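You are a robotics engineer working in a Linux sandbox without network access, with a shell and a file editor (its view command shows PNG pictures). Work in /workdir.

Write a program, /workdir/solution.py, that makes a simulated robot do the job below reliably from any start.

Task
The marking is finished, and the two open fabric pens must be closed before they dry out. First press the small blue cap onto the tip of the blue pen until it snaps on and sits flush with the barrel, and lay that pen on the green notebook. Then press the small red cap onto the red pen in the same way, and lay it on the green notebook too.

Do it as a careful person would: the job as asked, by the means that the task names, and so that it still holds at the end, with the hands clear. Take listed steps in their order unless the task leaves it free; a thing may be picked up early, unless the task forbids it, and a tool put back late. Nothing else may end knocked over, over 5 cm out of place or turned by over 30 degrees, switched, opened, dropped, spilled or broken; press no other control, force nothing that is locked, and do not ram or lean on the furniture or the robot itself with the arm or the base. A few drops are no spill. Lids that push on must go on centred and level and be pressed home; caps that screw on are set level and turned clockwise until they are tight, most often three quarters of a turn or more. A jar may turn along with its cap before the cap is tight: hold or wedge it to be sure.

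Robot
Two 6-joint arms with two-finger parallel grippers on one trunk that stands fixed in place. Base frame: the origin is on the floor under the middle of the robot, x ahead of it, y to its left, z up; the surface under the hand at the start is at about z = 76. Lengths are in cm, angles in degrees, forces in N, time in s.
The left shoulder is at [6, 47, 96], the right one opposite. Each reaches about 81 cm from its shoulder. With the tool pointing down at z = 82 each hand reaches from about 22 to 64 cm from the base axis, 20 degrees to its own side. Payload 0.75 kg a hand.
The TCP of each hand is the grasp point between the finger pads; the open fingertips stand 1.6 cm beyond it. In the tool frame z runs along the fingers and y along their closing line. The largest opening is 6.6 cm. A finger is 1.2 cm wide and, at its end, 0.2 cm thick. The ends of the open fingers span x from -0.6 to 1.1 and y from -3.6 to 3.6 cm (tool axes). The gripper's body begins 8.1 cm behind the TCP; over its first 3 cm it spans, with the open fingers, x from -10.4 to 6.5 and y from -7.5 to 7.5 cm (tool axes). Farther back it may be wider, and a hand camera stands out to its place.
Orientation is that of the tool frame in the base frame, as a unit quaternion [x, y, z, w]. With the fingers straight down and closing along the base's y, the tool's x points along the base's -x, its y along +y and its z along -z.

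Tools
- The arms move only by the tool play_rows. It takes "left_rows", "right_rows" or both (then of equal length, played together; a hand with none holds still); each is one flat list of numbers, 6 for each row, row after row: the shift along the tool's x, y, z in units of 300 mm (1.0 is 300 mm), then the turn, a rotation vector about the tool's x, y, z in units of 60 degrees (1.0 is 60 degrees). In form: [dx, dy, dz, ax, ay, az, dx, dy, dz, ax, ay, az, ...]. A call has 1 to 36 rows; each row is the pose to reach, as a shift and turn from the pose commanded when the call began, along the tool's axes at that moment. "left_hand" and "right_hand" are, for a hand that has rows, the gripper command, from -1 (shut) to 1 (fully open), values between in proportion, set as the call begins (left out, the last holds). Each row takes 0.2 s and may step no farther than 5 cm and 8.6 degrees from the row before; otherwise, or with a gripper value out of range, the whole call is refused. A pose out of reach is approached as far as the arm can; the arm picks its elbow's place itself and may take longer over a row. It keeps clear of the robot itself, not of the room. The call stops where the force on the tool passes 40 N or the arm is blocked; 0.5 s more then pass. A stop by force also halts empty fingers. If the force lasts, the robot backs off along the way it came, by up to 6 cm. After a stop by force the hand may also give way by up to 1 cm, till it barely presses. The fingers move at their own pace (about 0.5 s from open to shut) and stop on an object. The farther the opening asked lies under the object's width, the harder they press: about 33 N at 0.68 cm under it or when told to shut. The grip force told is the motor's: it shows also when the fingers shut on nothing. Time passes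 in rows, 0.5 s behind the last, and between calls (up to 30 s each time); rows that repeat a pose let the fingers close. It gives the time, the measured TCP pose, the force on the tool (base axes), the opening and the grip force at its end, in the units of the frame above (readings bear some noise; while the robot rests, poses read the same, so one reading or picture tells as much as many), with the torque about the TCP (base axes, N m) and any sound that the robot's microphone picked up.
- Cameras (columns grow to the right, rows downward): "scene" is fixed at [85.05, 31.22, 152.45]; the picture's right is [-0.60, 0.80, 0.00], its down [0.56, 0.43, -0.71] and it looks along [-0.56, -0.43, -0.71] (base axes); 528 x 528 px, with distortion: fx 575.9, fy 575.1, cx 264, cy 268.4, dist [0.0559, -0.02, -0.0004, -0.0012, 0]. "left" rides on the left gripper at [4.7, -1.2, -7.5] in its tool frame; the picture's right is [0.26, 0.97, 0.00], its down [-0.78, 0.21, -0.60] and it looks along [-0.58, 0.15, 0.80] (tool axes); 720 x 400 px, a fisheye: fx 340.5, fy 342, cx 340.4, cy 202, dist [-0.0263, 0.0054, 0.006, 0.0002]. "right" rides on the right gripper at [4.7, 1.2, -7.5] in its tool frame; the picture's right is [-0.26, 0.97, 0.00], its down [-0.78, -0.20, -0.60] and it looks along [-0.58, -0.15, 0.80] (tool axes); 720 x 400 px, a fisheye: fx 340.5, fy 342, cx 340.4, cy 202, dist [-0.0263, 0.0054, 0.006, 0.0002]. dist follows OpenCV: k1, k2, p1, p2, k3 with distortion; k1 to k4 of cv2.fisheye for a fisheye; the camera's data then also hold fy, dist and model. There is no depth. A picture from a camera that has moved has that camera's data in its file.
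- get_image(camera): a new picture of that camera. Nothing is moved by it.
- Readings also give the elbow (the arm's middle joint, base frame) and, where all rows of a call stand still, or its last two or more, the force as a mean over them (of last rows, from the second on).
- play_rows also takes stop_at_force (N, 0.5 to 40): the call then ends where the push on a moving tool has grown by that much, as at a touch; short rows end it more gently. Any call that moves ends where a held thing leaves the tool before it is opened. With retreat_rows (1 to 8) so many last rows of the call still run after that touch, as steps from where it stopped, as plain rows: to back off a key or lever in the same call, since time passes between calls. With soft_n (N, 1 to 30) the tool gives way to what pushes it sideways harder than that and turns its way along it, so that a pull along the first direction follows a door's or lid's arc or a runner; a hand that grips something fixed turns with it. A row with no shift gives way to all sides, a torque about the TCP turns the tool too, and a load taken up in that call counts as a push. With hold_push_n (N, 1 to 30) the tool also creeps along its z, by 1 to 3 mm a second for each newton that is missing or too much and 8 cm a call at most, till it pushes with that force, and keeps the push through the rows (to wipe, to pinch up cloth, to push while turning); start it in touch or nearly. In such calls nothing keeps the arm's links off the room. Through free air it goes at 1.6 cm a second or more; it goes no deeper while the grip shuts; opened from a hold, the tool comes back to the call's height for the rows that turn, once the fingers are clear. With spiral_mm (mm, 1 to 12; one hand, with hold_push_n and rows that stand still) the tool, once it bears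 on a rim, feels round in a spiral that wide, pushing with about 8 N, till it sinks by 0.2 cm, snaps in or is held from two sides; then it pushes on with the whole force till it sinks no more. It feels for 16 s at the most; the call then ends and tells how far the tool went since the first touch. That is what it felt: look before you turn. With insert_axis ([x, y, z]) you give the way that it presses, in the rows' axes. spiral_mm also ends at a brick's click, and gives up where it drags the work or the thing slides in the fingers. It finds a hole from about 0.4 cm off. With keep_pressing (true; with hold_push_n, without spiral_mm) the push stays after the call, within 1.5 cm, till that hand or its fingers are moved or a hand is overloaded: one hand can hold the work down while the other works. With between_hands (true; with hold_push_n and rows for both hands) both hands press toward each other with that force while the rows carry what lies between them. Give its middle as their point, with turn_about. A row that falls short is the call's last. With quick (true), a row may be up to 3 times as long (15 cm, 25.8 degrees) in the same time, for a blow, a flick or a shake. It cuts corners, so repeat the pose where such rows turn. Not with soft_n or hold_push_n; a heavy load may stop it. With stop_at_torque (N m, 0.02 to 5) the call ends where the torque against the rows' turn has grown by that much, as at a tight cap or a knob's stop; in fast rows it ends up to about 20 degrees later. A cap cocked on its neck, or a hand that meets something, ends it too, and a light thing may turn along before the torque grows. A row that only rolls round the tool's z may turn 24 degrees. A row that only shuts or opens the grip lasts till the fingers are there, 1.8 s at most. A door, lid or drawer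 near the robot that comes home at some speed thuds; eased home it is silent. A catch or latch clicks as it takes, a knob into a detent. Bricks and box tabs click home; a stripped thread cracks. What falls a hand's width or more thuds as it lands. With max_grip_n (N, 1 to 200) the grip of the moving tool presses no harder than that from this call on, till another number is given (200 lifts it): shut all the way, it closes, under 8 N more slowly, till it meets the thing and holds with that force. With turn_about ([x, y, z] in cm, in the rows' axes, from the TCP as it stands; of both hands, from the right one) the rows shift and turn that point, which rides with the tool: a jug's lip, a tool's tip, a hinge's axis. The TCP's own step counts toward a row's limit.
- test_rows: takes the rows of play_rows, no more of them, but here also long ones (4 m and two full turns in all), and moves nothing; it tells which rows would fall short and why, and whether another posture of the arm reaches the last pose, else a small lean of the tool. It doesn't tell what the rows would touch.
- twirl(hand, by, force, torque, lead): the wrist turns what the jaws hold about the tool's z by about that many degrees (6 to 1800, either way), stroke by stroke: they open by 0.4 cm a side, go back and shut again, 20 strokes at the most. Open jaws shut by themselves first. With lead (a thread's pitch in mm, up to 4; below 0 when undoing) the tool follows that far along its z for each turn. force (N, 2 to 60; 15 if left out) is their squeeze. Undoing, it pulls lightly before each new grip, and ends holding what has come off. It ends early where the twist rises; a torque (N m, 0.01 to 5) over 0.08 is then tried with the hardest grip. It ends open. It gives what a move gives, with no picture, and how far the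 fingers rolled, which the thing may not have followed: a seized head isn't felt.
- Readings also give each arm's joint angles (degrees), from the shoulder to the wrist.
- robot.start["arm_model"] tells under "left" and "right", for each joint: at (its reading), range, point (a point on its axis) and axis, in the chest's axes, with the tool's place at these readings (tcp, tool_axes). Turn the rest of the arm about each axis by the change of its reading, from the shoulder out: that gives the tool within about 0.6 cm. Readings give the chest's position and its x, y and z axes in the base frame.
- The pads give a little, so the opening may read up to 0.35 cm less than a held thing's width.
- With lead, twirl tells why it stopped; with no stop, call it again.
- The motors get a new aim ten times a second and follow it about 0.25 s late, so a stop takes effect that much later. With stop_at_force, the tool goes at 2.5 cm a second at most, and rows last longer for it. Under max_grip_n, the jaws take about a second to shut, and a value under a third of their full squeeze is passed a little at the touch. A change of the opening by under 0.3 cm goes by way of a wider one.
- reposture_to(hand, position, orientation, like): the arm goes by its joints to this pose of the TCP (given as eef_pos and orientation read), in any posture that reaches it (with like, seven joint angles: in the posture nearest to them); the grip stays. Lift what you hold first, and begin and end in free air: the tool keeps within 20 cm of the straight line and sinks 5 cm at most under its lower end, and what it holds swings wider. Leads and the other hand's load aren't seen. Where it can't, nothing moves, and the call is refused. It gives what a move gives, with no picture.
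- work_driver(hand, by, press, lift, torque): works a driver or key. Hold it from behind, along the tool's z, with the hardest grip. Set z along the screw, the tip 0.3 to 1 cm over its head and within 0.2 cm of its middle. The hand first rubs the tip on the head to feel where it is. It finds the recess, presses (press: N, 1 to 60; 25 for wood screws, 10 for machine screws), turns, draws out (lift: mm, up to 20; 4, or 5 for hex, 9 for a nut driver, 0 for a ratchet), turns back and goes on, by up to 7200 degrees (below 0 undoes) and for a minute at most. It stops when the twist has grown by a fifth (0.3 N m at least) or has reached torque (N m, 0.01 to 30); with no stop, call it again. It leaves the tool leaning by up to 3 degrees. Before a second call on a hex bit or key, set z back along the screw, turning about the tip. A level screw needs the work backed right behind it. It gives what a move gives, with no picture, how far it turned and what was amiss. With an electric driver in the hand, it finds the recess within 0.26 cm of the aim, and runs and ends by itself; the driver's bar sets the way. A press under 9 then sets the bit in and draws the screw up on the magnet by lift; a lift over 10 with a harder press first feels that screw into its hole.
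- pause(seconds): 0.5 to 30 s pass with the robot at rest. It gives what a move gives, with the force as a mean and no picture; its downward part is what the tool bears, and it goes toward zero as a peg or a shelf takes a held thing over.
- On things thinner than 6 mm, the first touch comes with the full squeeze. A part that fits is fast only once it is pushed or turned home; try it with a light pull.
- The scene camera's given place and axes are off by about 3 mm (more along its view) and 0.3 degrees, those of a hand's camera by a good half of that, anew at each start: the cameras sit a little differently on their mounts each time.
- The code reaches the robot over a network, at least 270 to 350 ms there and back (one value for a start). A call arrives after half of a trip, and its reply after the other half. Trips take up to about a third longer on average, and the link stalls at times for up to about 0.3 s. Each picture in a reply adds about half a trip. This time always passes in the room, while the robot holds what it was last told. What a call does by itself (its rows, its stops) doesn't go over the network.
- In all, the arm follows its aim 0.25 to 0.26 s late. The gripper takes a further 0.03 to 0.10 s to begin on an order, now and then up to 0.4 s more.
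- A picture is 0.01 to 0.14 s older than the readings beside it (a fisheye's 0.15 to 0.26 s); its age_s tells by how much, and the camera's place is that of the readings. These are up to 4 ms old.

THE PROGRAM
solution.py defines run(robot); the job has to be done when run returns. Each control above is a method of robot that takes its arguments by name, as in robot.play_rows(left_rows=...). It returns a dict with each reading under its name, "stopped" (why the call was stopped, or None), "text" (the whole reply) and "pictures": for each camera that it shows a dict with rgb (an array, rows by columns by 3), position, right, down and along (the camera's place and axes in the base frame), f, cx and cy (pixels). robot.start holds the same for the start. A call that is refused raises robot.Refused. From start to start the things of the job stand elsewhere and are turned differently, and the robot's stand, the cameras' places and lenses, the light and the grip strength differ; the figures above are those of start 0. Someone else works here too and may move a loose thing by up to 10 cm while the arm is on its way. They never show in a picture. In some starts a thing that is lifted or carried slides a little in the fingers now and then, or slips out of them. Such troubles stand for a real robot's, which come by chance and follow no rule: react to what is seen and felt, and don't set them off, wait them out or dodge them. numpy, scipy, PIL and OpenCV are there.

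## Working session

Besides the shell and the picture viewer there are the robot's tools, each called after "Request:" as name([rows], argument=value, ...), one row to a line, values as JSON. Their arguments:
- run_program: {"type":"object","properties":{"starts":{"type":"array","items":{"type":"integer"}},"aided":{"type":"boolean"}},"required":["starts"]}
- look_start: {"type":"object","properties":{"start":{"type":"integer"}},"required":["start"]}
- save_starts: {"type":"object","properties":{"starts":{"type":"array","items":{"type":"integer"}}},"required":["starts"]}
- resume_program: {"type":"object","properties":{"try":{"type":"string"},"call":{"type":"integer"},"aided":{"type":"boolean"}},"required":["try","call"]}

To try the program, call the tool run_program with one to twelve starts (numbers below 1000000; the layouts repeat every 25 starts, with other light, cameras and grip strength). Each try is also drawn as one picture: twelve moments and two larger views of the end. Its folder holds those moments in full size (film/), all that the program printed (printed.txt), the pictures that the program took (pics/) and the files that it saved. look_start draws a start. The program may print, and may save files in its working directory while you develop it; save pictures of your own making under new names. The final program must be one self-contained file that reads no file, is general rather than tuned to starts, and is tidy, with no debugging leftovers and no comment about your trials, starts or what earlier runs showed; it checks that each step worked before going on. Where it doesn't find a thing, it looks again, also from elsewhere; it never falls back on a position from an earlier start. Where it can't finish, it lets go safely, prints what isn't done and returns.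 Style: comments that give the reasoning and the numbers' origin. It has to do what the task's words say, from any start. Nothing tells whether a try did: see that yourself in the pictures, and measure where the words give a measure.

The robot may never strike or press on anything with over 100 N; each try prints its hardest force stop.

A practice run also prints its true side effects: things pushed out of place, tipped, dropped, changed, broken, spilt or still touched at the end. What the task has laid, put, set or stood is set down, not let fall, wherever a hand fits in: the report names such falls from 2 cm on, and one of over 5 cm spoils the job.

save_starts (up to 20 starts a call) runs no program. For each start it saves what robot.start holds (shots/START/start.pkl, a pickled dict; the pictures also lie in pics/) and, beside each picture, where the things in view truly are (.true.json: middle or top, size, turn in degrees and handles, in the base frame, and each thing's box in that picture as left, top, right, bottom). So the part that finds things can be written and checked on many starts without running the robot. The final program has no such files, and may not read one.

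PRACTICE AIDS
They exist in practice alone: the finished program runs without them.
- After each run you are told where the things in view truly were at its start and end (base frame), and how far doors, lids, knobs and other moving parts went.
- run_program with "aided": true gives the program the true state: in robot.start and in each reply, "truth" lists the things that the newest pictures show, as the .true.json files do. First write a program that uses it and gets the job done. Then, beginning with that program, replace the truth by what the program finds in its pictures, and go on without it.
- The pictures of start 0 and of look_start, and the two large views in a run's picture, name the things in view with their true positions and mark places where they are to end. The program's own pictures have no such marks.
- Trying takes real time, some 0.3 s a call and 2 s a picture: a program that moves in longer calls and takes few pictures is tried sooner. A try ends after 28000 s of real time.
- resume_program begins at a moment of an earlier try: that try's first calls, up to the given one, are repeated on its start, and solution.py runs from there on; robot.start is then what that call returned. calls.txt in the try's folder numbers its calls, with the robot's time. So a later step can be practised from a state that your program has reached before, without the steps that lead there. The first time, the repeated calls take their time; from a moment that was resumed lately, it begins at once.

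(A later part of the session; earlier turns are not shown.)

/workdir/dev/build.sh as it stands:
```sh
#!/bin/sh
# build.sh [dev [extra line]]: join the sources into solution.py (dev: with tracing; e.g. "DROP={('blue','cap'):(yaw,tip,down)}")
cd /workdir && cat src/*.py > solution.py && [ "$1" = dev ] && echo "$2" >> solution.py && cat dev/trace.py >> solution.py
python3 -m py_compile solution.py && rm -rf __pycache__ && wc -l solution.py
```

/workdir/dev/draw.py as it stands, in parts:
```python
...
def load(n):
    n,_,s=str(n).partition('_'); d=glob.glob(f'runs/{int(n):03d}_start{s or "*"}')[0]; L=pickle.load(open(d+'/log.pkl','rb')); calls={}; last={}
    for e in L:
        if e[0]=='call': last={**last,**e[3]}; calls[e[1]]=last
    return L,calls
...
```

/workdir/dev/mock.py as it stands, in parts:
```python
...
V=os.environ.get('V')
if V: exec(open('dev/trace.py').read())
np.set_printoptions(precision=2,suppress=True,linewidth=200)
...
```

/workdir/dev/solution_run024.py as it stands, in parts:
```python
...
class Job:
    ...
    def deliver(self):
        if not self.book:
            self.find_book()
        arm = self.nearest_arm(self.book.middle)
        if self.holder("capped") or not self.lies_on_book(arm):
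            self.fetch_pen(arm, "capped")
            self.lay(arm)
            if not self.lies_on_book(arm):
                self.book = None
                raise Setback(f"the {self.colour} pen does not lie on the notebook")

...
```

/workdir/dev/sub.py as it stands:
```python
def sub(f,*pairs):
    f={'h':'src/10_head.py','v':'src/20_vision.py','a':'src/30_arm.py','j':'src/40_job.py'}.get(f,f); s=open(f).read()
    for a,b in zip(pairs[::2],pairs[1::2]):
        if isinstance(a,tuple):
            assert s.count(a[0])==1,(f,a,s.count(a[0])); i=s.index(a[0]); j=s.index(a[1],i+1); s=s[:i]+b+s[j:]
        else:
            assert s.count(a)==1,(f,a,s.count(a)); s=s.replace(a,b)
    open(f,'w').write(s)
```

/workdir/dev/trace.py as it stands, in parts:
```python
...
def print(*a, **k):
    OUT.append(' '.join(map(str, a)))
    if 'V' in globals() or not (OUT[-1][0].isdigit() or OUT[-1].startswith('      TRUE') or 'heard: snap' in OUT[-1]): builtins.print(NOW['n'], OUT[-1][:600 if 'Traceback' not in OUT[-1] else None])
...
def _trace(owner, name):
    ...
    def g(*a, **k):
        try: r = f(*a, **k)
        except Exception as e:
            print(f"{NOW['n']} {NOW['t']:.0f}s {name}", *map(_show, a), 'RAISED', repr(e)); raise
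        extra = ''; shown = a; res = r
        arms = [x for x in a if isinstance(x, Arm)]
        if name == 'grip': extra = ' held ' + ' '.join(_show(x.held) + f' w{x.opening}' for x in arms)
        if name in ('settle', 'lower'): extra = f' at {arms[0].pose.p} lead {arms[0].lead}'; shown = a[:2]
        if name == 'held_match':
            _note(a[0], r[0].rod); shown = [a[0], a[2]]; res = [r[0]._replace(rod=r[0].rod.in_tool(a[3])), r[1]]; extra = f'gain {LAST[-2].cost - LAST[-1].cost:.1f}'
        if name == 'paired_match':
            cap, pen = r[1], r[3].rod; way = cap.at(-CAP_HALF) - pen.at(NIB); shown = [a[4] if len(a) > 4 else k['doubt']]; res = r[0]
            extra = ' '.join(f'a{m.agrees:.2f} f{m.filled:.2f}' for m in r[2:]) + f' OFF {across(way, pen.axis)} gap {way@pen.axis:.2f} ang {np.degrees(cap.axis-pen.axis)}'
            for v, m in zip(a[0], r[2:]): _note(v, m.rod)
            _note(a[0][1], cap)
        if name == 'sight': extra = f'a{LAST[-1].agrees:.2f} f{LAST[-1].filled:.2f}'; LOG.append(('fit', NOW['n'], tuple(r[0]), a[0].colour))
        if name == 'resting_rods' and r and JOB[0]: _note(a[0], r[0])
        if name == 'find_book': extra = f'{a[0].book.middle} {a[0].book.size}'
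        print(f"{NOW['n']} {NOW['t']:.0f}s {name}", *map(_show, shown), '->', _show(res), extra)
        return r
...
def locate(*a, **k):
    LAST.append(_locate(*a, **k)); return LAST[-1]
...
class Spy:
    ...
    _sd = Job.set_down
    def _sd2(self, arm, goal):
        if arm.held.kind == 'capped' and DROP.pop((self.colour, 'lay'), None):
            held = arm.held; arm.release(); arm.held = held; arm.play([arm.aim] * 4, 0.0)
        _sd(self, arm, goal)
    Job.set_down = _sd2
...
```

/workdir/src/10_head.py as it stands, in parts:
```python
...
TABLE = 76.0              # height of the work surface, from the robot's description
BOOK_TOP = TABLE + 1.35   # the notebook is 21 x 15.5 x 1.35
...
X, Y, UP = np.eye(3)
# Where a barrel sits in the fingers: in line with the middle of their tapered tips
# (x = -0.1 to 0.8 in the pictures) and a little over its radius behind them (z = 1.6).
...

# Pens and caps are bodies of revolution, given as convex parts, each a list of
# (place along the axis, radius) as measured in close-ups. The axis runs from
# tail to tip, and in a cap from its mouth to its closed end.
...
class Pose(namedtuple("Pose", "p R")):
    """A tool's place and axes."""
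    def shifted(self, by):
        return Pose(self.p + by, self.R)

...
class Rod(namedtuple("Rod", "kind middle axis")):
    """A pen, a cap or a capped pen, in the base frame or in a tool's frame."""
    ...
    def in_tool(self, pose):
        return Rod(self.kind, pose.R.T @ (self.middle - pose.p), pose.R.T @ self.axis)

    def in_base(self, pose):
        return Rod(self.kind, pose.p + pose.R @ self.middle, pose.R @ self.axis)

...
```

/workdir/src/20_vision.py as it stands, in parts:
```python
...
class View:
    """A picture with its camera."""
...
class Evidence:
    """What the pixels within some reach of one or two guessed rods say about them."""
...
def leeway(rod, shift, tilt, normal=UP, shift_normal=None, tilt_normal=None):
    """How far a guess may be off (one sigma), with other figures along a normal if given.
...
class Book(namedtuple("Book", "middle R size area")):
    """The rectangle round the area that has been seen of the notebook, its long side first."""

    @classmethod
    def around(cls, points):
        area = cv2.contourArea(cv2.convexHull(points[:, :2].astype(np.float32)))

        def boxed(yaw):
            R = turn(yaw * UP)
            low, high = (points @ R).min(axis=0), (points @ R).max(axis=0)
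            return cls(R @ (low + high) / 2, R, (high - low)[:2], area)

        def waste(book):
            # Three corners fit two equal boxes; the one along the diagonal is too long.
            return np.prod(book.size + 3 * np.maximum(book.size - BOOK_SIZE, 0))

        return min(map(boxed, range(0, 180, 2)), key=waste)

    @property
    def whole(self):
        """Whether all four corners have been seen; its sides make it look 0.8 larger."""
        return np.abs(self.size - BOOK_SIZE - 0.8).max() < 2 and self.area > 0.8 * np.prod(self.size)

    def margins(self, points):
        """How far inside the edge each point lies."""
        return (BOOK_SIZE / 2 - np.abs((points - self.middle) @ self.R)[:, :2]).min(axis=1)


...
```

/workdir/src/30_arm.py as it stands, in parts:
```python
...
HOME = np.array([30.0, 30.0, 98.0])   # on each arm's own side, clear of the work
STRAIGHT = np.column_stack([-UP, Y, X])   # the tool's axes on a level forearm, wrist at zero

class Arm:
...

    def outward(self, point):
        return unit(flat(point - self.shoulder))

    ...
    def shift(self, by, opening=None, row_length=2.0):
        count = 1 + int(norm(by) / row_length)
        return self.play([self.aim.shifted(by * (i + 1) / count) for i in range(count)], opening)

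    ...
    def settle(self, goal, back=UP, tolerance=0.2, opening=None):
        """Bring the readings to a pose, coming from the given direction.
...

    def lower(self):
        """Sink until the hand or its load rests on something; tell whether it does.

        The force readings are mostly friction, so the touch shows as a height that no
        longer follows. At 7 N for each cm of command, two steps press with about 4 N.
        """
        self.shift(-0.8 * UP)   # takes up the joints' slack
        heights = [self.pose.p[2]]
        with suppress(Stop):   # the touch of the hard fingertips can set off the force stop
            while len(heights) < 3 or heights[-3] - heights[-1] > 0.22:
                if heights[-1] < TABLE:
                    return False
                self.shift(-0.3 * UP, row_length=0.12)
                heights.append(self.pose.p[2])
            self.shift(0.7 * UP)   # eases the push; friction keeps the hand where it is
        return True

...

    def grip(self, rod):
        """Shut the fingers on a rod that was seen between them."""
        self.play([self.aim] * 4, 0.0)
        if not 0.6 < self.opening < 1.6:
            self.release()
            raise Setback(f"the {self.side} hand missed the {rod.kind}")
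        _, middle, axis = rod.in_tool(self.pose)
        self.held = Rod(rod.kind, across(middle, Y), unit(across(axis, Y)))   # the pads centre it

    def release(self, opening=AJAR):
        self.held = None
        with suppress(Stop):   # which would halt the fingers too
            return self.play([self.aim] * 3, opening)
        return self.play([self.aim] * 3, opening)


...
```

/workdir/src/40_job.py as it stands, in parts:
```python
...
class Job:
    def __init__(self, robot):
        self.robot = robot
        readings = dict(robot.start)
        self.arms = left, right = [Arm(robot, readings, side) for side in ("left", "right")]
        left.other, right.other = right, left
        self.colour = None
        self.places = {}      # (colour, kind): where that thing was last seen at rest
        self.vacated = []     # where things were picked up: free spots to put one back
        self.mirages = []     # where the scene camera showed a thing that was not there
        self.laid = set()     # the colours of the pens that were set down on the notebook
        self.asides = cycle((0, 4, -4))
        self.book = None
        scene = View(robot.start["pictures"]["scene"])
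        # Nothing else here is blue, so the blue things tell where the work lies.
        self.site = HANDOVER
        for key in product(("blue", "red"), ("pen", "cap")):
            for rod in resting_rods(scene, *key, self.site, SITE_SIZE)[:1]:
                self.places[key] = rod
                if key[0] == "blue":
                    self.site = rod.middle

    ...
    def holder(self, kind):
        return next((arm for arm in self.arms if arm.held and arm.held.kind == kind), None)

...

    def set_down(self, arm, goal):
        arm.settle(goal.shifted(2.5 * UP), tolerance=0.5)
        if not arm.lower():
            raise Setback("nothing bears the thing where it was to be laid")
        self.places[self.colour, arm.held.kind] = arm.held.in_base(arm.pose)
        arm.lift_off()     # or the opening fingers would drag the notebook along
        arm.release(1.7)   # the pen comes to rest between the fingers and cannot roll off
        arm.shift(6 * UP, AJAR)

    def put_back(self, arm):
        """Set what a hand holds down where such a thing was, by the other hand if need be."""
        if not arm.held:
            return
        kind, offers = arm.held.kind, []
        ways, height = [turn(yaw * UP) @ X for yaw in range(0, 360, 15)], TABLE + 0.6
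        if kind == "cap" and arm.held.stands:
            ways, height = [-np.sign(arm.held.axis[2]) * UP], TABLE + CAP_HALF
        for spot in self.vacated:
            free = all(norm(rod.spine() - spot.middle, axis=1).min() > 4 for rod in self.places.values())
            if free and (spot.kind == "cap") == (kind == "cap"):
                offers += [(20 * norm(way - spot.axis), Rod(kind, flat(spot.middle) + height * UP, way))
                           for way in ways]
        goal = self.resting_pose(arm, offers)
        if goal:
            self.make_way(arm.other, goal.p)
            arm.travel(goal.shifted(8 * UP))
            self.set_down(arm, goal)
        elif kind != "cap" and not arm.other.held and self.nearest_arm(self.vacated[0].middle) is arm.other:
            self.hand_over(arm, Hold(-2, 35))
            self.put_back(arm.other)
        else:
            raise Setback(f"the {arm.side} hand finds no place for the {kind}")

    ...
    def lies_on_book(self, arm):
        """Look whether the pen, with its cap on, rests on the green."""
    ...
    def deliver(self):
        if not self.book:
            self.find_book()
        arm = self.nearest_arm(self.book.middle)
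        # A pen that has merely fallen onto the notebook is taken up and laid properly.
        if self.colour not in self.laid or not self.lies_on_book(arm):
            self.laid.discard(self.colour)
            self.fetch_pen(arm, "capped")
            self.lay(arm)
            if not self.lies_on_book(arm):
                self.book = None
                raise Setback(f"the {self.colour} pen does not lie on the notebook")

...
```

Request:
resume_program(try="019_start22", call=86, aided=true)

```text
start 22: the program ran to its end; ended at 193 s after 57 calls; force stops 0; side effects: blue pen is still touched; picture: runs/026_start22/film.png
truly, at the start (base frame, cm): blue fabric pen middle [41.3, 3.7, 76.5], turned -3.0 degrees; notebook middle [51.6, -24.2, 76.7], turned 76.0 degrees; red fabric pen middle [33.3, 3.7, 76.5], turned -3.0 degrees; pen cap middle [37.0, -17.0, 77.7], turned -90.0 degrees; pen cap middle [31.0, -17.0, 77.7], turned -90.0 degrees; pocket welt piece middle [67.0, -22.0, 76.1], its own corners [[58.0, -17.0, 76.0], [58.0, -27.0, 76.0], [76.0, -27.0, 76.1], [76.0, -17.0, 76.0]], 100% lying open; pattern weight middle [59.0, 13.5, 77.5], turned -90.0 degrees
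truly, at the end (base frame, cm): blue fabric pen middle [51.0, -21.4, 79.3], turned -120.0 degrees; notebook middle [52.0, -23.8, 76.6], turned 78.0 degrees; red fabric pen middle [33.3, 3.7, 76.5], turned -3.0 degrees; pen cap middle [56.0, -24.2, 79.2], turned -120.0 degrees; pen cap middle [31.0, -17.0, 77.7], turned -90.0 degrees; pocket welt piece middle [71.1, -24.2, 76.3], its own corners [[64.3, -16.7, 76.4], [61.3, -26.0, 77.8], [77.9, -31.9, 76.1], [81.2, -22.5, 76.0]], 100% lying open; pattern weight middle [59.0, 13.5, 77.5], turned -90.0 degrees; pattern marker middle [85.2, -22.7, 76.6], turned -9.0 degrees; under sleeve pattern middle [79.7, -2.0, 76.1], its own corners [[58.0, 5.0, 76.1], [58.0, -9.0, 76.1], [102.0, -14.0, 76.1], [105.0, 7.0, 76.1]], 100% lying open; under sleeve piece middle [79.7, -2.0, 76.0], its own corners [[58.0, 5.0, 76.0], [58.0, -9.0, 76.0], [102.0, -14.0, 76.0], [105.0, 7.0, 76.0]], 100% lying open; pattern weight middle [66.5, 13.7, 77.5], turned -70.0 degrees; pattern weight middle [74.0, 13.3, 77.5], turned -50.0 degrees
 76.1])]
5 [ 50.5  -20.43  79.11] 7.1 [('blue', [51.5, -21.0, 79.0]), ('note', [51.7, -24.1, 76.7]), ('pock', [67.1, -22.0, 76.1])]
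6 [ 50.51 -20.42  79.12] 8.2 [('blue', [51.5, -21.0, 79.0]), ('note', [51.7, -24.1, 76.7]), ('pock', [68.1, -22.4, 76.1])]
7 [ 50.52 -20.41  79.11] 8.8 [('blue', [51.5, -20.9, 79.0]), ('note', [51.7, -24.1, 76.7]), ('pock', [69.3, -22.8, 76.1])]
8 [ 50.59 -20.37  79.16] 6.6 [('blue', [51.6, -20.9, 79.0]), ('note', [51.8, -24.1, 76.7]), ('pock', [70.2, -23.2, 76.1])]
9 [ 50.6  -20.33  79.15] 14.8 [('blue', [51.6, -20.9, 79.0]), ('note', [51.8, -24.0, 76.7]), ('pock', [70.5, -23.3, 76.1])]
10 [ 50.62 -20.3   79.14] 8.0 [('blue', [51.6, -20.8, 79.0]), ('note', [51.8, -24.0, 76.7]), ('pock', [70.7, -23.4, 76.1])]
11 [ 50.64 -20.26  79.14] 18.0 [('blue', [51.7, -20.8, 79.0]), ('note', [51.9, -24.0, 76.7]), ('pock', [70.8, -23.4, 76.1])]
12 [ 50.68 -20.23  79.13] 8.9 [('blue', [51.7, -20.8, 79.0]), ('note', [51.9, -23.9, 76.7]), ('pock', [70.9, -23.4, 76.1])]
13 [ 50.73 -20.21  79.13] 21.3 [('blue', [51.7, -20.7, 79.0]), ('note', [52.0, -23.9, 76.7]), ('pock', [70.9, -23.4, 76.1])]
wait [ 50.73 -20.21  79.13] 21.3 [('blue', [51.8, -20.7, 79.0]), ('note', [52.0, -23.8, 76.7]), ('pock', [71.2, -23.5, 76.1])]
wait [ 50.73 -20.21  79.13] 21.3 [('blue', [51.8, -20.7, 79.0]), ('note', [52.1, -23.8, 76.6]), ('pock', [71.1, -24.2, 76.3])]
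wait [ 50.73 -20.21  79.13] 21.3 [('blue', [51.8, -20.7, 79.0]), ('note', [52.1, -23.8, 76.6]), ('pock', [71.1, -24.2, 76.3])]
up [ 50.81 -20.15  79.12] 7.3 [('blue', [51.8, -20.7, 79.0]), ('note', [52.1, -23.8, 76.6]), ('pock', [71.1, -24.2, 76.3])]
up [ 50.8  -20.16  79.13] 2.7 [('blue', [51.8, -20.7, 79.0]), ('note', [52.1, -23.8, 76.6]), ('pock', [71.1, -24.2, 76.3])]
up [ 50.68 -20.23  79.14] 1.2 [('blue', [51.7, -20.8, 79.0]), ('note', [52.1, -23.8, 76.6]), ('pock', [71.1, -24.2, 76.3])]
up [ 50.52 -20.37  79.15] -0.8 [('blue', [51.5, -20.9, 79.0]), ('note', [52.1, -23.8, 76.6]), ('pock', [71.1, -24.2, 76.3])]
up [ 50.39 -20.45  79.13] 0.5 [('blue', [51.4, -21.0, 79.0]), ('note', [52.0, -23.8, 76.6]), ('pock', [71.1, -24.2, 76.3])]
up [ 50.21 -20.63  79.13] -0.3 [('blue', [51.2, -21.2, 79.0]), ('note', [52.0, -23.8, 76.6]), ('pock', [71.1, -24.2, 76.3])]
up [ 50.11 -20.7   79.15] -2.2 [('blue', [51.1, -21.2, 79.0]), ('note', [52.0, -23.8, 76.6]), ('pock', [71.1, -24.2, 76.3])]
up [ 49.98 -20.82  79.36] -2.3 [('blue', [51.0, -21.4, 79.2]), ('note', [52.0, -23.8, 76.6]), ('pock', [71.1, -24.2, 76.3])]
```

```bash
cd /workdir && cat > dev/fall.py <<'EOF'
# for each lay: true height of the pen's middle and ends over their resting height at release
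import sys,pickle,glob,re,numpy as np
from scipy.spatial.transform import Rotation
np.set_printoptions(precision=2,suppress=True)
A=[]
for d in sorted(sum((glob.glob('/workdir/runs/'+p) for p in sys.argv[1:]),[])):
    try: L=pickle.load(open(d+'/log.pkl','rb')); T=open(d+'/trace.txt').read()
    except Exception: continue
    C={e[1]:e[3] for e in L if e[0]=='call'}
    for m in re.finditer(r'^(\d+) \d+s set_down (\w+) .*?-> None',T,re.M):
        n=int(m[1]); h=m[2]
        F=[e for e in L if e[0]=='fit' and e[1]<n][-1]
        if F[2][0]!='capped' or 'truth' not in C[F[1]]: continue
        k=F[1]; pen=[o for o in C[k]['truth'] if o['name'].startswith(F[3])]
        caps=[o for o in C[k]['truth'] if o['name']=='pen cap']
        if not pen or not caps: continue
        pen=np.array(pen[0]['centre']); cap=min((np.array(o['centre']) for o in caps),key=lambda c:np.linalg.norm(c-pen))
        r=[C[i] for i in range(k,0,-1) if h+'_eef_pos' in C[i]][0]; p=np.array(r[h+'_eef_pos']); R=Rotation.from_quat(r[h+'_orientation']).as_matrix()
        dz=C[n-1][h+'_eef_pos'][2]-p[2]; slope=(cap[2]-pen[2])/5.8; mid=pen[2]+dz-77.92
        hm=re.search(rf'^{k} \d+s held_match view\d+ capped\[(.*?)\]\[(.*?)\] -> \[capped\[(.*?)\]\[(.*?)\]',T,re.M)
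        v=[np.array(x.split(),float) for x in hm.groups()]
        depth=[(a+b*(0.35-a[0])/b[0])[2] for a,b in(v[:2],v[2:])]
        print(d.split('/')[-1],F[3],f'fall tail {mid-6.75*slope:.1f} mid {mid:.1f} cap {mid+7.5*slope:.1f}  w {r[h+"_grip_width"]} depth held {depth[0]:.2f} seen {depth[1]:.2f}  seen-true height {F[2][1][2]-pen[2]:.2f}'); A.append(mid)
print(np.mean(A),np.std(A),np.max(A))
EOF
python3 dev/fall.py '01[6-9]*' '02[0-5]*'
```

```text
numpy/_core/fromnumeric.py:3860: RuntimeWarning: Mean of empty slice.
  return _methods._mean(a, axis=axis, dtype=dtype,
numpy/_core/_methods.py:144: RuntimeWarning: invalid value encountered in scalar divide
  ret = ret.dtype.type(ret / rcount)
numpy/_core/_methods.py:222: RuntimeWarning: Degrees of freedom <= 0 for slice
  ret = _var(a, axis=axis, dtype=dtype, out=out, ddof=ddof,
numpy/_core/_methods.py:180: RuntimeWarning: invalid value encountered in divide
  arrmean = um.true_divide(arrmean, div, out=arrmean,
numpy/_core/_methods.py:214: RuntimeWarning: invalid value encountered in scalar divide
  ret = ret.dtype.type(ret / rcount)
Traceback (most recent call last):
  File "/workdir/dev/fall.py", line 24, in <module>
    print(np.mean(A),np.std(A),np.max(A))
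                               ~~~~~~^^^
ValueError: zero-size array to reduction operation maximum which has no identity
```

```bash
cd /workdir && cat > /tmp/e.py <<'EOF'
exec(open('dev/sub.py').read())
sub('dev/fall.py',"k=F[1]; pen=[o for o in C[k]['truth'] if","k=F[1]; TR=C[k]['truth']+C[k+1].get('truth',[]); pen=[o for o in TR if","caps=[o for o in C[k]['truth'] if","caps=[o for o in TR if",
"if F[2][0]!='capped' or","if str(F[2][0])!='capped' or")
EOF
python3 /tmp/e.py; python3 - <<'EOF'
import pickle
L=pickle.load(open('/workdir/runs/019_start22/log.pkl','rb'))
print([e for e in L if e[0]=='fit' and 80<e[1]<105])
print([(e[1],e[2],'truth' in e[3]) for e in L if e[0]=='call' and 80<e[1]<88])
EOF
grep -n "set_down" runs/019_start22/trace.txt
```

```text
[('fit', 81, ('capped', array([35.68529339, -0.31530348, 94.81364739]), array([0.2556323 , 0.18355254, 0.94918944])), 'blue'), ('fit', 83, ('capped', array([ 51.53235395, -21.49482506,  86.0285313 ]), array([ 0.87428391, -0.48538839, -0.00507495])), 'blue'), ('fit', 104, ('capped', array([ 51.17160629, -21.96878887,  77.23162533]), array([ 0.87667539, -0.48066341,  0.02007352])), 'blue')]
[(81, 'get_image', True), (82, 'play_rows', True), (83, 'get_image', True), (84, 'get_image', True), (85, 'play_rows', True), (86, 'play_rows', True), (87, 'play_rows', True)]
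67:102 163s set_down  right P[ 50.31 -20.61  78.56]z[ 0.3  -0.17 -0.94]x[-0.82  0.46 -0.34] -> None 
126:198 320s set_down  right P[ 49.2  -24.41  78.59]z[ 0.3  -0.17 -0.94]x[-0.82  0.46 -0.34] -> None 
```

```bash
cd /workdir && sed -i 's/set_down (\\w+)/set_down +(\\w+)/' dev/fall.py && python3 dev/fall.py '01[6-9]*' '02[0-5]*'
```

```text
016_start10 blue fall tail 1.5 mid 1.5 cap 1.5  w 0.66 depth held 0.47 seen 0.43  seen-true height -0.94
016_start10 red fall tail 1.3 mid 1.6 cap 1.8  w 0.76 depth held 0.52 seen 0.58  seen-true height -0.79
016_start14 blue fall tail 1.5 mid 1.4 cap 1.3  w 0.72 depth held 0.48 seen 0.40  seen-true height -0.43
016_start14 red fall tail 1.3 mid 1.1 cap 0.9  w 0.89 depth held 0.93 seen 0.87  seen-true height -0.39
016_start16 blue fall tail 1.6 mid 1.4 cap 1.1  w 0.75 depth held 0.64 seen 0.55  seen-true height -0.55
016_start16 red fall tail 1.7 mid 1.5 cap 1.4  w 0.75 depth held 0.53 seen 0.49  seen-true height -0.51
016_start18 blue fall tail 2.0 mid 1.8 cap 1.5  w 0.68 depth held 0.55 seen 0.40  seen-true height -0.38
016_start18 red fall tail 1.6 mid 1.6 cap 1.6  w 0.76 depth held 0.32 seen 0.42  seen-true height -0.11
016_start19 blue fall tail 1.6 mid 1.3 cap 0.9  w 0.72 depth held 0.68 seen 0.58  seen-true height -0.58
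016_start19 red fall tail 1.4 mid 1.4 cap 1.4  w 0.74 depth held 0.34 seen 0.33  seen-true height -0.21
016_start20 blue fall tail 1.6 mid 1.6 cap 1.6  w 0.69 depth held 0.55 seen 0.54  seen-true height -1.01
016_start20 red fall tail 0.9 mid 1.1 cap 1.4  w 0.9 depth held 0.58 seen 0.60  seen-true height -0.65
016_start21 blue fall tail 1.7 mid 1.5 cap 1.2  w 0.7 depth held 0.57 seen 0.46  seen-true height -0.46
016_start21 red fall tail 1.0 mid 1.0 cap 1.0  w 0.87 depth held 0.74 seen 0.77  seen-true height -0.31
016_start23 blue fall tail 1.4 mid 1.2 cap 0.9  w 0.72 depth held 0.55 seen 0.52  seen-true height -0.16
016_start23 red fall tail 1.8 mid 1.6 cap 1.3  w 0.7 depth held 0.41 seen 0.43  seen-true height -0.23
018_start20 blue fall tail 0.9 mid 1.2 cap 1.4  w 0.9 depth held 0.53 seen 0.73  seen-true height -0.50
018_start20 red fall tail 0.5 mid 1.0 cap 1.5  w 0.9 depth held 0.55 seen 0.61  seen-true height -0.48
018_start22 blue fall tail 1.2 mid 1.2 cap 1.2  w 0.8 depth held 0.64 seen 0.81  seen-true height -0.58
018_start22 red fall tail 1.2 mid 1.2 cap 1.2  w 0.84 depth held 0.53 seen 0.53  seen-true height -0.18
018_start24 blue fall tail 1.6 mid 1.3 cap 0.9  w 0.75 depth held 0.45 seen 0.53  seen-true height 0.03
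018_start24 red fall tail 1.1 mid 1.0 cap 0.9  w 0.82 depth held 0.52 seen 0.44  seen-true height 0.28
018_start25 blue fall tail 0.2 mid 0.2 cap 0.2  w 0.9 depth held 0.54 seen 0.70  seen-true height 0.64
018_start25 red fall tail 0.5 mid 0.4 cap 0.3  w 0.9 depth held 0.43 seen 0.54  seen-true height 0.52
018_start26 blue fall tail 0.7 mid 0.8 cap 1.0  w 0.89 depth held 0.71 seen 0.93  seen-true height 0.06
018_start27 blue fall tail 1.3 mid 1.2 cap 1.0  w 0.92 depth held 0.69 seen 0.81  seen-true height -0.28
018_start27 red fall tail 1.0 mid 1.0 cap 1.0  w 0.88 depth held 0.65 seen 0.71  seen-true height -0.28
018_start28 blue fall tail 1.1 mid 1.1 cap 1.1  w 0.86 depth held 0.41 seen 0.55  seen-true height -0.04
018_start28 red fall tail 1.3 mid 1.3 cap 1.3  w 0.86 depth held 0.59 seen 0.66  seen-true height -0.27
018_start29 blue fall tail 0.5 mid 1.1 cap 1.8  w 0.88 depth held 0.46 seen 0.61  seen-true height -0.88
018_start29 red fall tail 0.4 mid 1.0 cap 1.7  w 0.88 depth held 0.66 seen 0.81  seen-true height -0.87
018_start30 blue fall tail 0.2 mid 0.2 cap 0.2  w 0.91 depth held 0.99 seen 1.14  seen-true height 0.16
018_start30 red fall tail 0.5 mid 0.3 cap 0.0  w 0.89 depth held 0.87 seen 1.05  seen-true height 0.05
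018_start5 blue fall tail 1.9 mid 1.0 cap -0.1  w 0.88 depth held 0.65 seen 0.86  seen-true height -0.40
018_start5 red fall tail 1.5 mid 1.4 cap 1.3  w 0.77 depth held 0.64 seen 0.75  seen-true height -0.49
019_start10 blue fall tail 1.3 mid 1.5 cap 1.8  w 0.77 depth held 0.60 seen 0.67  seen-true height -0.80
019_start10 red fall tail 0.9 mid 1.3 cap 1.6  w 0.79 depth held 0.52 seen 0.60  seen-true height -0.74
019_start22 blue fall tail 1.2 mid 1.2 cap 1.2  w 0.72 depth held 0.53 seen 0.72  seen-true height -0.67
019_start22 red fall tail 1.3 mid 1.3 cap 1.3  w 0.7 depth held 0.55 seen 0.48  seen-true height -0.41
019_start26 blue fall tail 0.4 mid 0.5 cap 0.7  w 0.89 depth held 0.66 seen 0.85  seen-true height 0.10
019_start26 red fall tail 0.3 mid 0.4 cap 0.5  w 0.89 depth held 0.63 seen 0.85  seen-true height 0.23
019_start27 blue fall tail 0.7 mid 0.8 cap 0.9  w 0.88 depth held 0.62 seen 0.77  seen-true height -0.17
019_start27 red fall tail 1.0 mid 1.0 cap 1.0  w 0.88 depth held 0.64 seen 0.70  seen-true height -0.23
019_start31 blue fall tail 1.0 mid 1.0 cap 1.0  w 0.9 depth held 0.53 seen 0.60  seen-true height -0.06
019_start31 red fall tail 1.0 mid 0.9 cap 0.8  w 0.88 depth held 0.58 seen 0.60  seen-true height -0.04
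019_start32 blue fall tail 0.7 mid 0.9 cap 1.2  w 0.9 depth held 0.54 seen 0.72  seen-true height -0.12
019_start32 red fall tail 0.2 mid 0.4 cap 0.7  w 0.9 depth held 0.76 seen 0.97  seen-true height -0.05
019_start33 blue fall tail 0.9 mid 0.8 cap 0.6  w 0.88 depth held 0.34 seen 0.54  seen-true height 0.29
019_start33 red fall tail 0.8 mid 0.7 cap 0.5  w 0.88 depth held 0.51 seen 0.72  seen-true height 0.29
019_start5 blue fall tail 1.7 mid 1.5 cap 1.2  w 0.79 depth held 0.46 seen 0.62  seen-true height -0.41
019_start5 red fall tail 1.4 mid 1.2 cap 1.1  w 0.74 depth held 0.45 seen 0.58  seen-true height -0.47
020_start37 blue fall tail 1.5 mid 1.5 cap 1.5  w 0.73 depth held 0.54 seen 0.67  seen-true height -0.59
020_start37 red fall tail 1.3 mid 1.3 cap 1.3  w 0.76 depth held 0.52 seen 0.68  seen-true height -0.57
020_start38 blue fall tail 0.4 mid 0.4 cap 0.4  w 0.89 depth held 0.56 seen 0.77  seen-true height 0.09
020_start38 red fall tail 0.5 mid 0.1 cap -0.3  w 0.89 depth held 0.54 seen 0.79  seen-true height 0.27
023_start1 blue fall tail 0.8 mid 0.9 cap 1.0  w 0.89 depth held 0.55 seen 0.76  seen-true height 0.10
023_start1 red fall tail 0.3 mid 0.6 cap 0.8  w 0.89 depth held 0.63 seen 0.87  seen-true height 0.27
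023_start12 blue fall tail 0.8 mid 0.8 cap 0.8  w 0.93 depth held 0.53 seen 0.61  seen-true height -0.19
023_start12 red fall tail 0.9 mid 1.2 cap 1.4  w 0.87 depth held 0.46 seen 0.55  seen-true height -0.28
023_start22 blue fall tail 1.4 mid 1.4 cap 1.4  w 0.8 depth held 0.72 seen 0.93  seen-true height -0.87
023_start22 red fall tail 1.0 mid 1.0 cap 1.0  w 0.84 depth held 0.67 seen 0.55  seen-true height -0.17
023_start34 blue fall tail 0.9 mid 0.9 cap 0.9  w 0.9 depth held 0.56 seen 0.73  seen-true height -0.16
023_start34 red fall tail 1.2 mid 0.9 cap 0.5  w 0.9 depth held 0.60 seen 0.67  seen-true height -0.23
023_start35 blue fall tail 1.0 mid 1.3 cap 1.5  w 0.84 depth held 0.54 seen 0.54  seen-true height -0.61
023_start35 red fall tail 0.9 mid 1.2 cap 1.4  w 0.84 depth held 0.64 seen 0.64  seen-true height -0.73
023_start36 blue fall tail 0.1 mid 0.3 cap 0.6  w 0.91 depth held 0.62 seen 0.83  seen-true height -0.16
023_start36 red fall tail -0.0 mid 0.3 cap 0.7  w 0.91 depth held 0.46 seen 0.69  seen-true height -0.01
023_start39 blue fall tail 0.9 mid 1.1 cap 1.2  w 0.87 depth held 0.51 seen 0.57  seen-true height -0.30
023_start39 red fall tail 1.1 mid 1.1 cap 1.1  w 0.87 depth held 0.58 seen 0.68  seen-true height -0.40
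023_start5 blue fall tail 1.5 mid 1.4 cap 1.3  w 0.78 depth held 0.57 seen 0.70  seen-true height -0.43
023_start5 red fall tail 1.2 mid 1.0 cap 0.9  w 0.75 depth held 0.52 seen 0.65  seen-true height -0.42
025_start0 blue fall tail 0.9 mid 0.8 cap 0.7  w 0.9 depth held 1.90 seen 1.85  seen-true height -0.73
025_start0 red fall tail 0.5 mid 0.2 cap -0.0  w 0.9 depth held 2.10 seen 2.08  seen-true height -0.70
025_start13 blue fall tail 0.3 mid 0.1 cap -0.2  w 0.88 depth held 2.06 seen 1.99  seen-true height -0.88
025_start13 red fall tail 0.3 mid 0.2 cap 0.1  w 0.88 depth held 1.76 seen 1.66  seen-true height -0.63
025_start20 blue fall tail 0.4 mid 0.3 cap 0.2  w 0.9 depth held 1.69 seen 1.61  seen-true height -0.74
025_start20 red fall tail 0.3 mid 0.3 cap 0.3  w 0.9 depth held 1.97 seen 1.87  seen-true height -0.99
025_start24 blue fall tail 0.8 mid 0.2 cap -0.4  w 0.88 depth held 1.79 seen 1.78  seen-true height -0.84
025_start24 red fall tail 0.5 mid 0.0 cap -0.5  w 0.88 depth held 1.68 seen 1.67  seen-true height -0.59
025_start3 blue fall tail -0.5 mid -0.0 cap 0.5  w 0.88 depth held 1.46 seen 1.25  seen-true height 0.01
025_start3 red fall tail 0.2 mid 0.1 cap -0.0  w 0.88 depth held 2.17 seen 2.01  seen-true height -0.81
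025_start5 blue fall tail 0.7 mid 0.3 cap -0.2  w 0.89 depth held 2.32 seen 2.23  seen-true height -1.15
025_start5 red fall tail 0.6 mid 0.2 cap -0.2  w 0.89 depth held 2.15 seen 2.07  seen-true height -0.99
0.9271084337349389 0.47160461824813416 1.7600000000000051
```

```bash
cd /workdir && head -c 900 runs/026_start22/printed.txt; cat > dev/depth2.py <<'EOF'
# true depth of the pen in the taker's fingers against each look's estimate
import sys,pickle,glob,re
exec(''.join(open(f).read() for f in sorted(glob.glob('/workdir/src/*.py'))))
np.set_printoptions(precision=2,suppress=True,linewidth=200)
A=[]
def pose(C,k,h):
    r=[C[i] for i in range(k,-1,-1) if h+'_eef_pos' in C[i]][0]; return Pose(np.array(r[h+'_eef_pos']),Rotation.from_quat(r[h+'_orientation']).as_matrix()),r[h+'_grip_width']
def depth(rod,P):
    _,a,b=rod.in_tool(P); return (a+b*(0.35-a[0])/b[0])[2]
for d in sorted(sum((glob.glob('/workdir/runs/'+p) for p in sys.argv[1:]),[])):
    try: L=pickle.load(open(d+'/log.pkl','rb')); T=open(d+'/trace.txt').read()
    except Exception: continue
    C={e[1]:e[3] for e in L if e[0]=='call'}
    for m in re.finditer(r'^(\d+) \d+s set_down +(\w+) .*?-> None',T,re.M):
        n=int(m[1]); h=m[2]
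        F=[e for e in L if e[0]=='fit' and e[1]<n][-1]
        if F[2][0]!='capped' or 'truth' not in C[F[1]]: continue
        k=F[1]; TR=C[k]['truth']+C[k+1].get('truth',[]); pen=[o for o in TR if o['name'].startswith(F[3])]; caps=[o for o in TR if o['name']=='pen cap']
        if not pen or not caps: continue
        pen=np.array(pen[0]['centre']); cap=min((np.array(o['centre']) for o in caps),key=lambda c:np.linalg.norm(c-pen))
        lo=[int(x) for x in re.findall(r'^(\d+) \d+s lower .*?-> True',T,re.M) if int(x)<n][-1]
        gr=[int(x) for x in re.findall(r'^(\d+) \d+s grip ',T,re.M) if int(x)<n][-1]
        P,w=pose(C,k,h); slope=(cap[2]-pen[2])/5.8
        hgt=pen[2]-1.7*slope+pose(C,lo,h)[0].p[2]-P.p[2]-77.38   # axis over the lowest tip
        true=1.6-(hgt-0.15)/0.94
        G,_=pose(C,gr,h); S=[e for e in L if e[0]=='fit' and e[1]<gr][-4:]
        if gr-S[0][1]>16: continue
        est=[depth(Rod(*e[2]),G) for e in S]
        # free fit of the last look, and of the held pen
        v=View(list(C[S[-1][1]]['pictures'].values())[0]); rod=Rod(*S[-1][2])
        est.append(depth(locate(Evidence(v,F[3],[rod],1.5),rod,leeway(rod,.5,4,G.R[:,2],0.8,1)).rod,G))
        for e in [e for e in L if e[0]=='fit' and gr<e[1]<n][:2]:
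            v=View(list(C[e[1]]['pictures'].values())[0]); rod=Rod(*e[2]); Q=pose(C,e[1],h)[0]
            est.append(depth(locate(Evidence(v,F[3],[rod],1.0),rod,leeway(rod,.5,2,Q.R[:,2],0.8,4)).rod,Q))
        if len(est)<7: continue
        err=np.array(est)-true; A.append(err)
        print(d.split('/')[-1],F[3].ljust(4),f'w {w:.2f} true {true:+.2f} err',err)
A=np.array(A); print(A.mean(0),A.std(0),A.min(0),A.max(0),sep='\n')
EOF
python3 dev/depth2.py '01[6-9]*' '02[0-3]*'
```

```text
0 [ 50.46 -20.44  79.44] 4.9 [('blue', [51.5, -21.0, 79.3]), ('note', [51.6, -24.2, 76.7]), ('pock', [67.0, -22.0, 76.1])]
1 [ 50.46 -20.45  79.41] 5.6 [('blue', [51.5, -21.0, 79.3]), ('note', [51.6, -24.2, 76.7]), ('pock', [67.0, -22.0, 76.1])]
2 [ 50.44 -20.46  79.27] 5.1 [('blue', [51.5, -21.0, 79.1]), ('note', [51.6, -24.2, 76.7]), ('pock', [67.0, -22.0, 76.1])]
3 [ 50.45 -20.45  79.2 ] 5.2 [('blue', [51.5, -21.0, 79.0]), ('note', [51.6, -24.2, 76.7]), ('pock', [67.0, -22.0, 76.1])]
4 [ 50.5  -20.43  79.18] 8.5 [('blue', [51.5, -21.0, 79.0]), ('note', [51.7, -24.1, 76.7]), ('pock', [67.0, -22.0, 76.1])]
5 [ 50.5  -20.43  79.11] 7.1 [('blue', [51.5, -21.0, 79.0]), ('note', [51.7, -24.1, 76.7]), ('pock', [67.1, -22.0, 76.1])]
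6 [ 50.51 -20.42  79.12] 8.2 [('blue', [51.5, -21.0, 79.0]), ('note', [51.7, -24.1, 76.7]), ('pock', [68.1, -22.4, 76.1])]
7 [ 50.52 -20.41  79.11] 8.8 [('blue', 016_start10 blue w 0.66 true -0.26 err [-15.45   0.42   0.85   0.73   0.71   0.37   0.64]
016_start10 red  w 0.76 true +0.09 err [-15.22   0.45   0.35   0.43   0.5    0.34   0.59]
016_start14 blue w 0.72 true -0.01 err [0.2  0.4  0.54 0.5  0.51 0.23 0.37]
016_start14 red  w 0.89 true +0.46 err [0.17 0.51 0.43 0.47 0.51 0.35 0.42]
016_start16 blue w 0.75 true +0.01 err [-15.46   0.88   0.5    0.64   0.66   0.47   0.57]
016_start16 red  w 0.75 true -0.03 err [-15.45   0.8    0.43   0.56   0.59   0.43   0.53]
016_start18 blue w 0.68 true -0.24 err [-16.08  -0.17   1.02   0.78   0.74   0.47   0.48]
016_start18 red  w 0.76 true +0.12 err [-16.32  -0.26  -0.18   0.19   0.26   0.22   0.4 ]
016_start19 blue w 0.72 true -0.15 err [-17.29  -1.64   0.71   0.82   0.87   0.42   0.65]
016_start19 red  w 0.74 true +0.08 err [-17.49  -1.58  -0.02   0.25   0.34   0.24   0.29]
016_start20 blue w 0.69 true -0.22 err [-14.84   0.82   0.9    0.78   0.79   0.52   0.9 ]
016_start20 red  w 0.90 true +0.25 err [-15.12   0.95  -0.07   0.34   0.44   0.22   0.36]
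016_start21 blue w 0.70 true -0.09 err [-15.17   0.96   0.67   0.65   0.63   0.34   0.43]
016_start21 red  w 0.87 true +0.39 err [-15.19   0.83   0.17   0.34   0.38   0.17   0.36]
016_start23 blue w 0.72 true +0.04 err [-0.01  0.28  0.65  0.52  0.51  0.26  0.61]
016_start23 red  w 0.70 true -0.13 err [-16.35  -0.13   0.52   0.54   0.55   0.37   0.62]
018_start20 blue w 0.90 true +0.62 err [ 0.94  1.02  1.14 -0.08  0.4   0.19  0.65]
018_start20 red  w 0.90 true +0.49 err [0.07 0.17 0.43 0.05 0.19 0.18 0.27]
018_start22 blue w 0.80 true +0.16 err [1.62 1.98 1.91 0.46 1.   0.9  1.05]
018_start22 red  w 0.84 true +0.30 err [-0.29 -0.29 -0.13  0.23  0.19  0.33  0.27]
018_start24 blue w 0.75 true +0.13 err [0.6  0.86 0.96 0.32 0.52 0.33 0.53]
018_start24 red  w 0.82 true +0.31 err [0.16 0.26 0.34 0.21 0.28 0.15 0.02]
018_start25 blue w 0.90 true +1.19 err [ 0.    0.14 -0.06 -0.65 -0.27 -0.15 -0.06]
018_start25 red  w 0.90 true +0.88 err [ 0.22  0.45  0.29 -0.46 -0.14 -0.09 -0.18]
018_start26 blue w 0.89 true +1.02 err [ 0.6   0.83  0.92 -0.32  0.25  0.38  0.66]
018_start27 blue w 0.92 true +0.44 err [0.65 0.89 0.82 0.25 0.51 0.32 0.62]
018_start27 red  w 0.88 true +0.33 err [0.04 0.42 0.4  0.32 0.41 0.24 0.47]
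018_start28 blue w 0.86 true +0.34 err [0.68 0.73 0.78 0.05 0.42 0.49 0.58]
018_start28 red  w 0.86 true +0.26 err [0.35 0.75 0.48 0.32 0.48 0.36 0.62]
018_start29 blue w 0.88 true +0.46 err [0.74 0.87 1.13 0.01 0.35 0.35 0.58]
018_start29 red  w 0.88 true +0.61 err [0.34 0.6  0.66 0.05 0.36 0.3  0.62]
018_start30 blue w 0.91 true +1.24 err [ 0.74  1.14  1.28 -0.26  0.31  0.57  0.38]
018_start30 red  w 0.89 true +1.00 err [ 0.88  0.82  0.94 -0.13  0.24  0.    0.36]
018_start5 blue w 0.88 true +0.37 err [1.4  1.48 1.45 0.29 0.81 0.71 0.96]
018_start5 red  w 0.77 true +0.21 err [1.13 1.37 1.54 0.44 0.87 0.71 0.81]
019_start10 blue w 0.77 true +0.17 err [1.13 1.1  1.16 0.43 0.56 0.33 0.62]
019_start10 red  w 0.79 true +0.21 err [0.33 0.46 0.44 0.31 0.4  0.21 0.62]
019_start22 blue w 0.72 true +0.01 err [2.15 1.93 2.   0.51 1.05 0.88 1.14]
019_start22 red  w 0.70 true +0.01 err [-0.03 -0.15 -0.1   0.54  0.37  0.47  0.32]
019_start26 blue w 0.89 true +0.94 err [ 0.53  0.74  0.84 -0.28  0.28  0.44  0.65]
019_start26 red  w 0.89 true +1.09 err [ 0.18  0.32  0.36 -0.46  0.07  0.31  0.56]
019_start27 blue w 0.88 true +0.58 err [0.48 0.64 0.59 0.03 0.3  0.13 0.61]
019_start27 red  w 0.88 true +0.42 err [0.43 0.55 0.5  0.23 0.36 0.09 0.33]
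019_start31 blue w 0.90 true +0.48 err [ 0.33  0.49  0.42  0.04  0.21 -0.02  0.26]
019_start31 red  w 0.88 true +0.48 err [0.2  0.33 0.21 0.08 0.12 0.02 0.17]
019_start32 blue w 0.90 true +0.82 err [ 0.66  0.66  0.88 -0.28  0.31  0.18  0.63]
019_start32 red  w 0.90 true +1.01 err [ 0.11  0.45  0.67 -0.26  0.27  0.43  0.71]
019_start33 blue w 0.88 true +0.50 err [ 0.65  0.88  1.11 -0.16  0.43  0.35  0.64]
019_start33 red  w 0.88 true +0.70 err [ 0.12  0.04  0.48 -0.18  0.1   0.22  0.41]
019_start5 blue w 0.79 true +0.14 err [2.04 1.89 2.07 0.31 1.07 1.19 1.04]
019_start5 red  w 0.74 true +0.05 err [1.69 1.46 1.49 0.4  0.83 0.84 0.9 ]
020_start37 blue w 0.73 true +0.00 err [0.89 0.9  1.12 0.53 0.75 0.53 0.95]
020_start37 red  w 0.76 true +0.03 err [0.82 1.19 1.14 0.48 0.69 0.57 1.  ]
020_start38 blue w 0.89 true +0.95 err [ 0.47  0.8   0.82 -0.4   0.11  0.32  0.54]
020_start38 red  w 0.89 true +1.10 err [-0.03  0.14  0.13 -0.56 -0.13  0.06  0.4 ]
023_start1 blue w 0.89 true +0.90 err [ 0.43  0.54  0.69 -0.34  0.18  0.16  0.61]
023_start1 red  w 0.89 true +1.16 err [ 0.33  0.52  0.59 -0.52  0.1   0.27  0.58]
023_start12 blue w 0.93 true +0.45 err [1.09 1.14 1.33 0.08 0.52 0.51 0.89]
023_start12 red  w 0.87 true +0.28 err [0.34 0.5  0.75 0.19 0.37 0.41 0.7 ]
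023_start22 blue w 0.80 true +0.10 err [2.03 1.97 2.   0.62 1.11 0.95 1.18]
023_start22 red  w 0.84 true +0.39 err [0.48 0.27 0.11 0.28 0.33 0.31 0.22]
023_start34 blue w 0.90 true +0.48 err [1.15 1.12 1.2  0.09 0.63 0.37 0.82]
023_start34 red  w 0.90 true +0.30 err [0.41 0.85 0.93 0.3  0.62 0.43 0.53]
023_start35 blue w 0.84 true +0.29 err [0.76 0.85 0.89 0.25 0.43 0.4  0.51]
023_start35 red  w 0.84 true +0.28 err [0.71 0.92 0.81 0.36 0.45 0.37 0.52]
023_start36 blue w 0.91 true +1.10 err [ 0.26  0.47  0.76 -0.48  0.15  0.26  0.33]
023_start36 red  w 0.91 true +1.20 err [ 0.37  0.49  0.45 -0.75  0.02  0.16  0.46]
023_start39 blue w 0.87 true +0.31 err [0.61 0.75 0.91 0.21 0.46 0.07 0.43]
023_start39 red  w 0.87 true +0.34 err [0.81 0.86 1.02 0.23 0.55 0.34 0.64]
023_start5 blue w 0.78 true +0.21 err [1.68 1.58 1.83 0.37 0.96 1.19 0.84]
023_start5 red  w 0.75 true +0.14 err [1.64 1.42 1.47 0.38 0.83 0.77 0.85]
[-2.37  0.66  0.77  0.17  0.45  0.37  0.56]
[6.39 0.63 0.52 0.37 0.29 0.26 0.26]
[-17.49  -1.64  -0.18  -0.75  -0.27  -0.15  -0.18]
[2.15 1.98 2.07 0.82 1.11 1.19 1.18]
```

```bash
cd /workdir && cat > /tmp/e.py <<'EOF'
exec(open('dev/sub.py').read())
sub('j','''        self.laid = set()     # the colours of the pens that were set down on the notebook
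''','',
'''        self.set_down(arm, goal)
        self.laid.add(self.colour)
''','''        # A push of 2 N on the notebook squeezes out any cloth that lies under its edge. So the
        # fingertips stop short of it by the 0.4 that their height may be misread.
        self.set_down(arm, goal, BOOK_TOP + 0.4)
''',
'''        # A pen that has merely fallen onto the notebook is taken up and laid properly.
        if self.colour not in self.laid or not self.lies_on_book(arm):
            self.laid.discard(self.colour)
''','''        if self.holder("capped") or not self.lies_on_book(arm):
''',
('    def set_down(self','        arm.release(1.7)'),
'''    def set_down(self, arm, goal, floor=LOWEST):
        arm.settle(goal.shifted(2.5 * UP), tolerance=0.5)
        arm.lower(floor)
        self.places[self.colour, arm.held.kind] = arm.held.in_base(arm.pose)
''')
sub('a',('    def lower(self)','    def grip(self'),
'''    def lower(self, floor=LOWEST):
        """Sink until the hand or its load rests on something, or the fingertips are at a floor.

        The force readings are mostly friction, so the touch shows as a height that no
        longer follows. At 7 N for each cm of command, two steps press with about 4 N.
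        """
        self.shift(-0.8 * UP)   # takes up the joints' slack
        heights = [self.tip_height]
        with suppress(Stop):   # the touch of the hard fingertips can set off the force stop
            while heights[-1] > floor + 0.5:
                self.shift(-0.3 * UP, row_length=0.12)
                heights.append(self.tip_height)
                if len(heights) > 2 and heights[-3] - heights[-1] < 0.22:
                    self.shift(0.7 * UP)   # eases the push; friction keeps the hand where it is
                    return
            self.shift(min(0, floor - heights[-1]) * UP, row_length=0.12)

''',
'''    def outward(self, point):''','''    @property
    def tip_height(self):
        """The height of the lowest corner of the fingertips, which are 0.2 thick."""
        (p, R), half = self.pose, self.opening / 2 + 0.2
        return p[2] + min(R[2] @ corner for corner in product(TIP_X, (-half, half), [TIP_Z]))

    def outward(self, point):''',
'''STRAIGHT = np''','''LOWEST = TABLE - 1.0   # fingertips that read this height are surely on the table
STRAIGHT = np''')
sub('h',('# Where a barrel sits in the fingers','\n# Pens and caps are'),
'''# The fingers' tapered tips in the tool's frame, as the pictures show them. A barrel is to
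# sit in line with their middle and a little over its radius behind them.
TIP_X, TIP_Z = (-0.1, 0.8), 1.6
PADS = np.array([np.mean(TIP_X), 0.0, TIP_Z - 0.7])
''')
sub('dev/trace.py','def _sd2(self, arm, goal):','def _sd2(self, arm, *a):','_sd(self, arm, goal)','_sd(self, arm, *a)',
"extra = f' at {arms[0].pose.p} lead","extra = f' tips {arms[0].tip_height:.2f} at {arms[0].pose.p} lead")
EOF
python3 /tmp/e.py; dev/build.sh dev; python3 dev/mock.py 0
```

```text
1414 solution.py
===== 0
Both pens are capped and lie on the notebook.
OK t 253 calls 117 pics 49 [3.5, 3.5]
```

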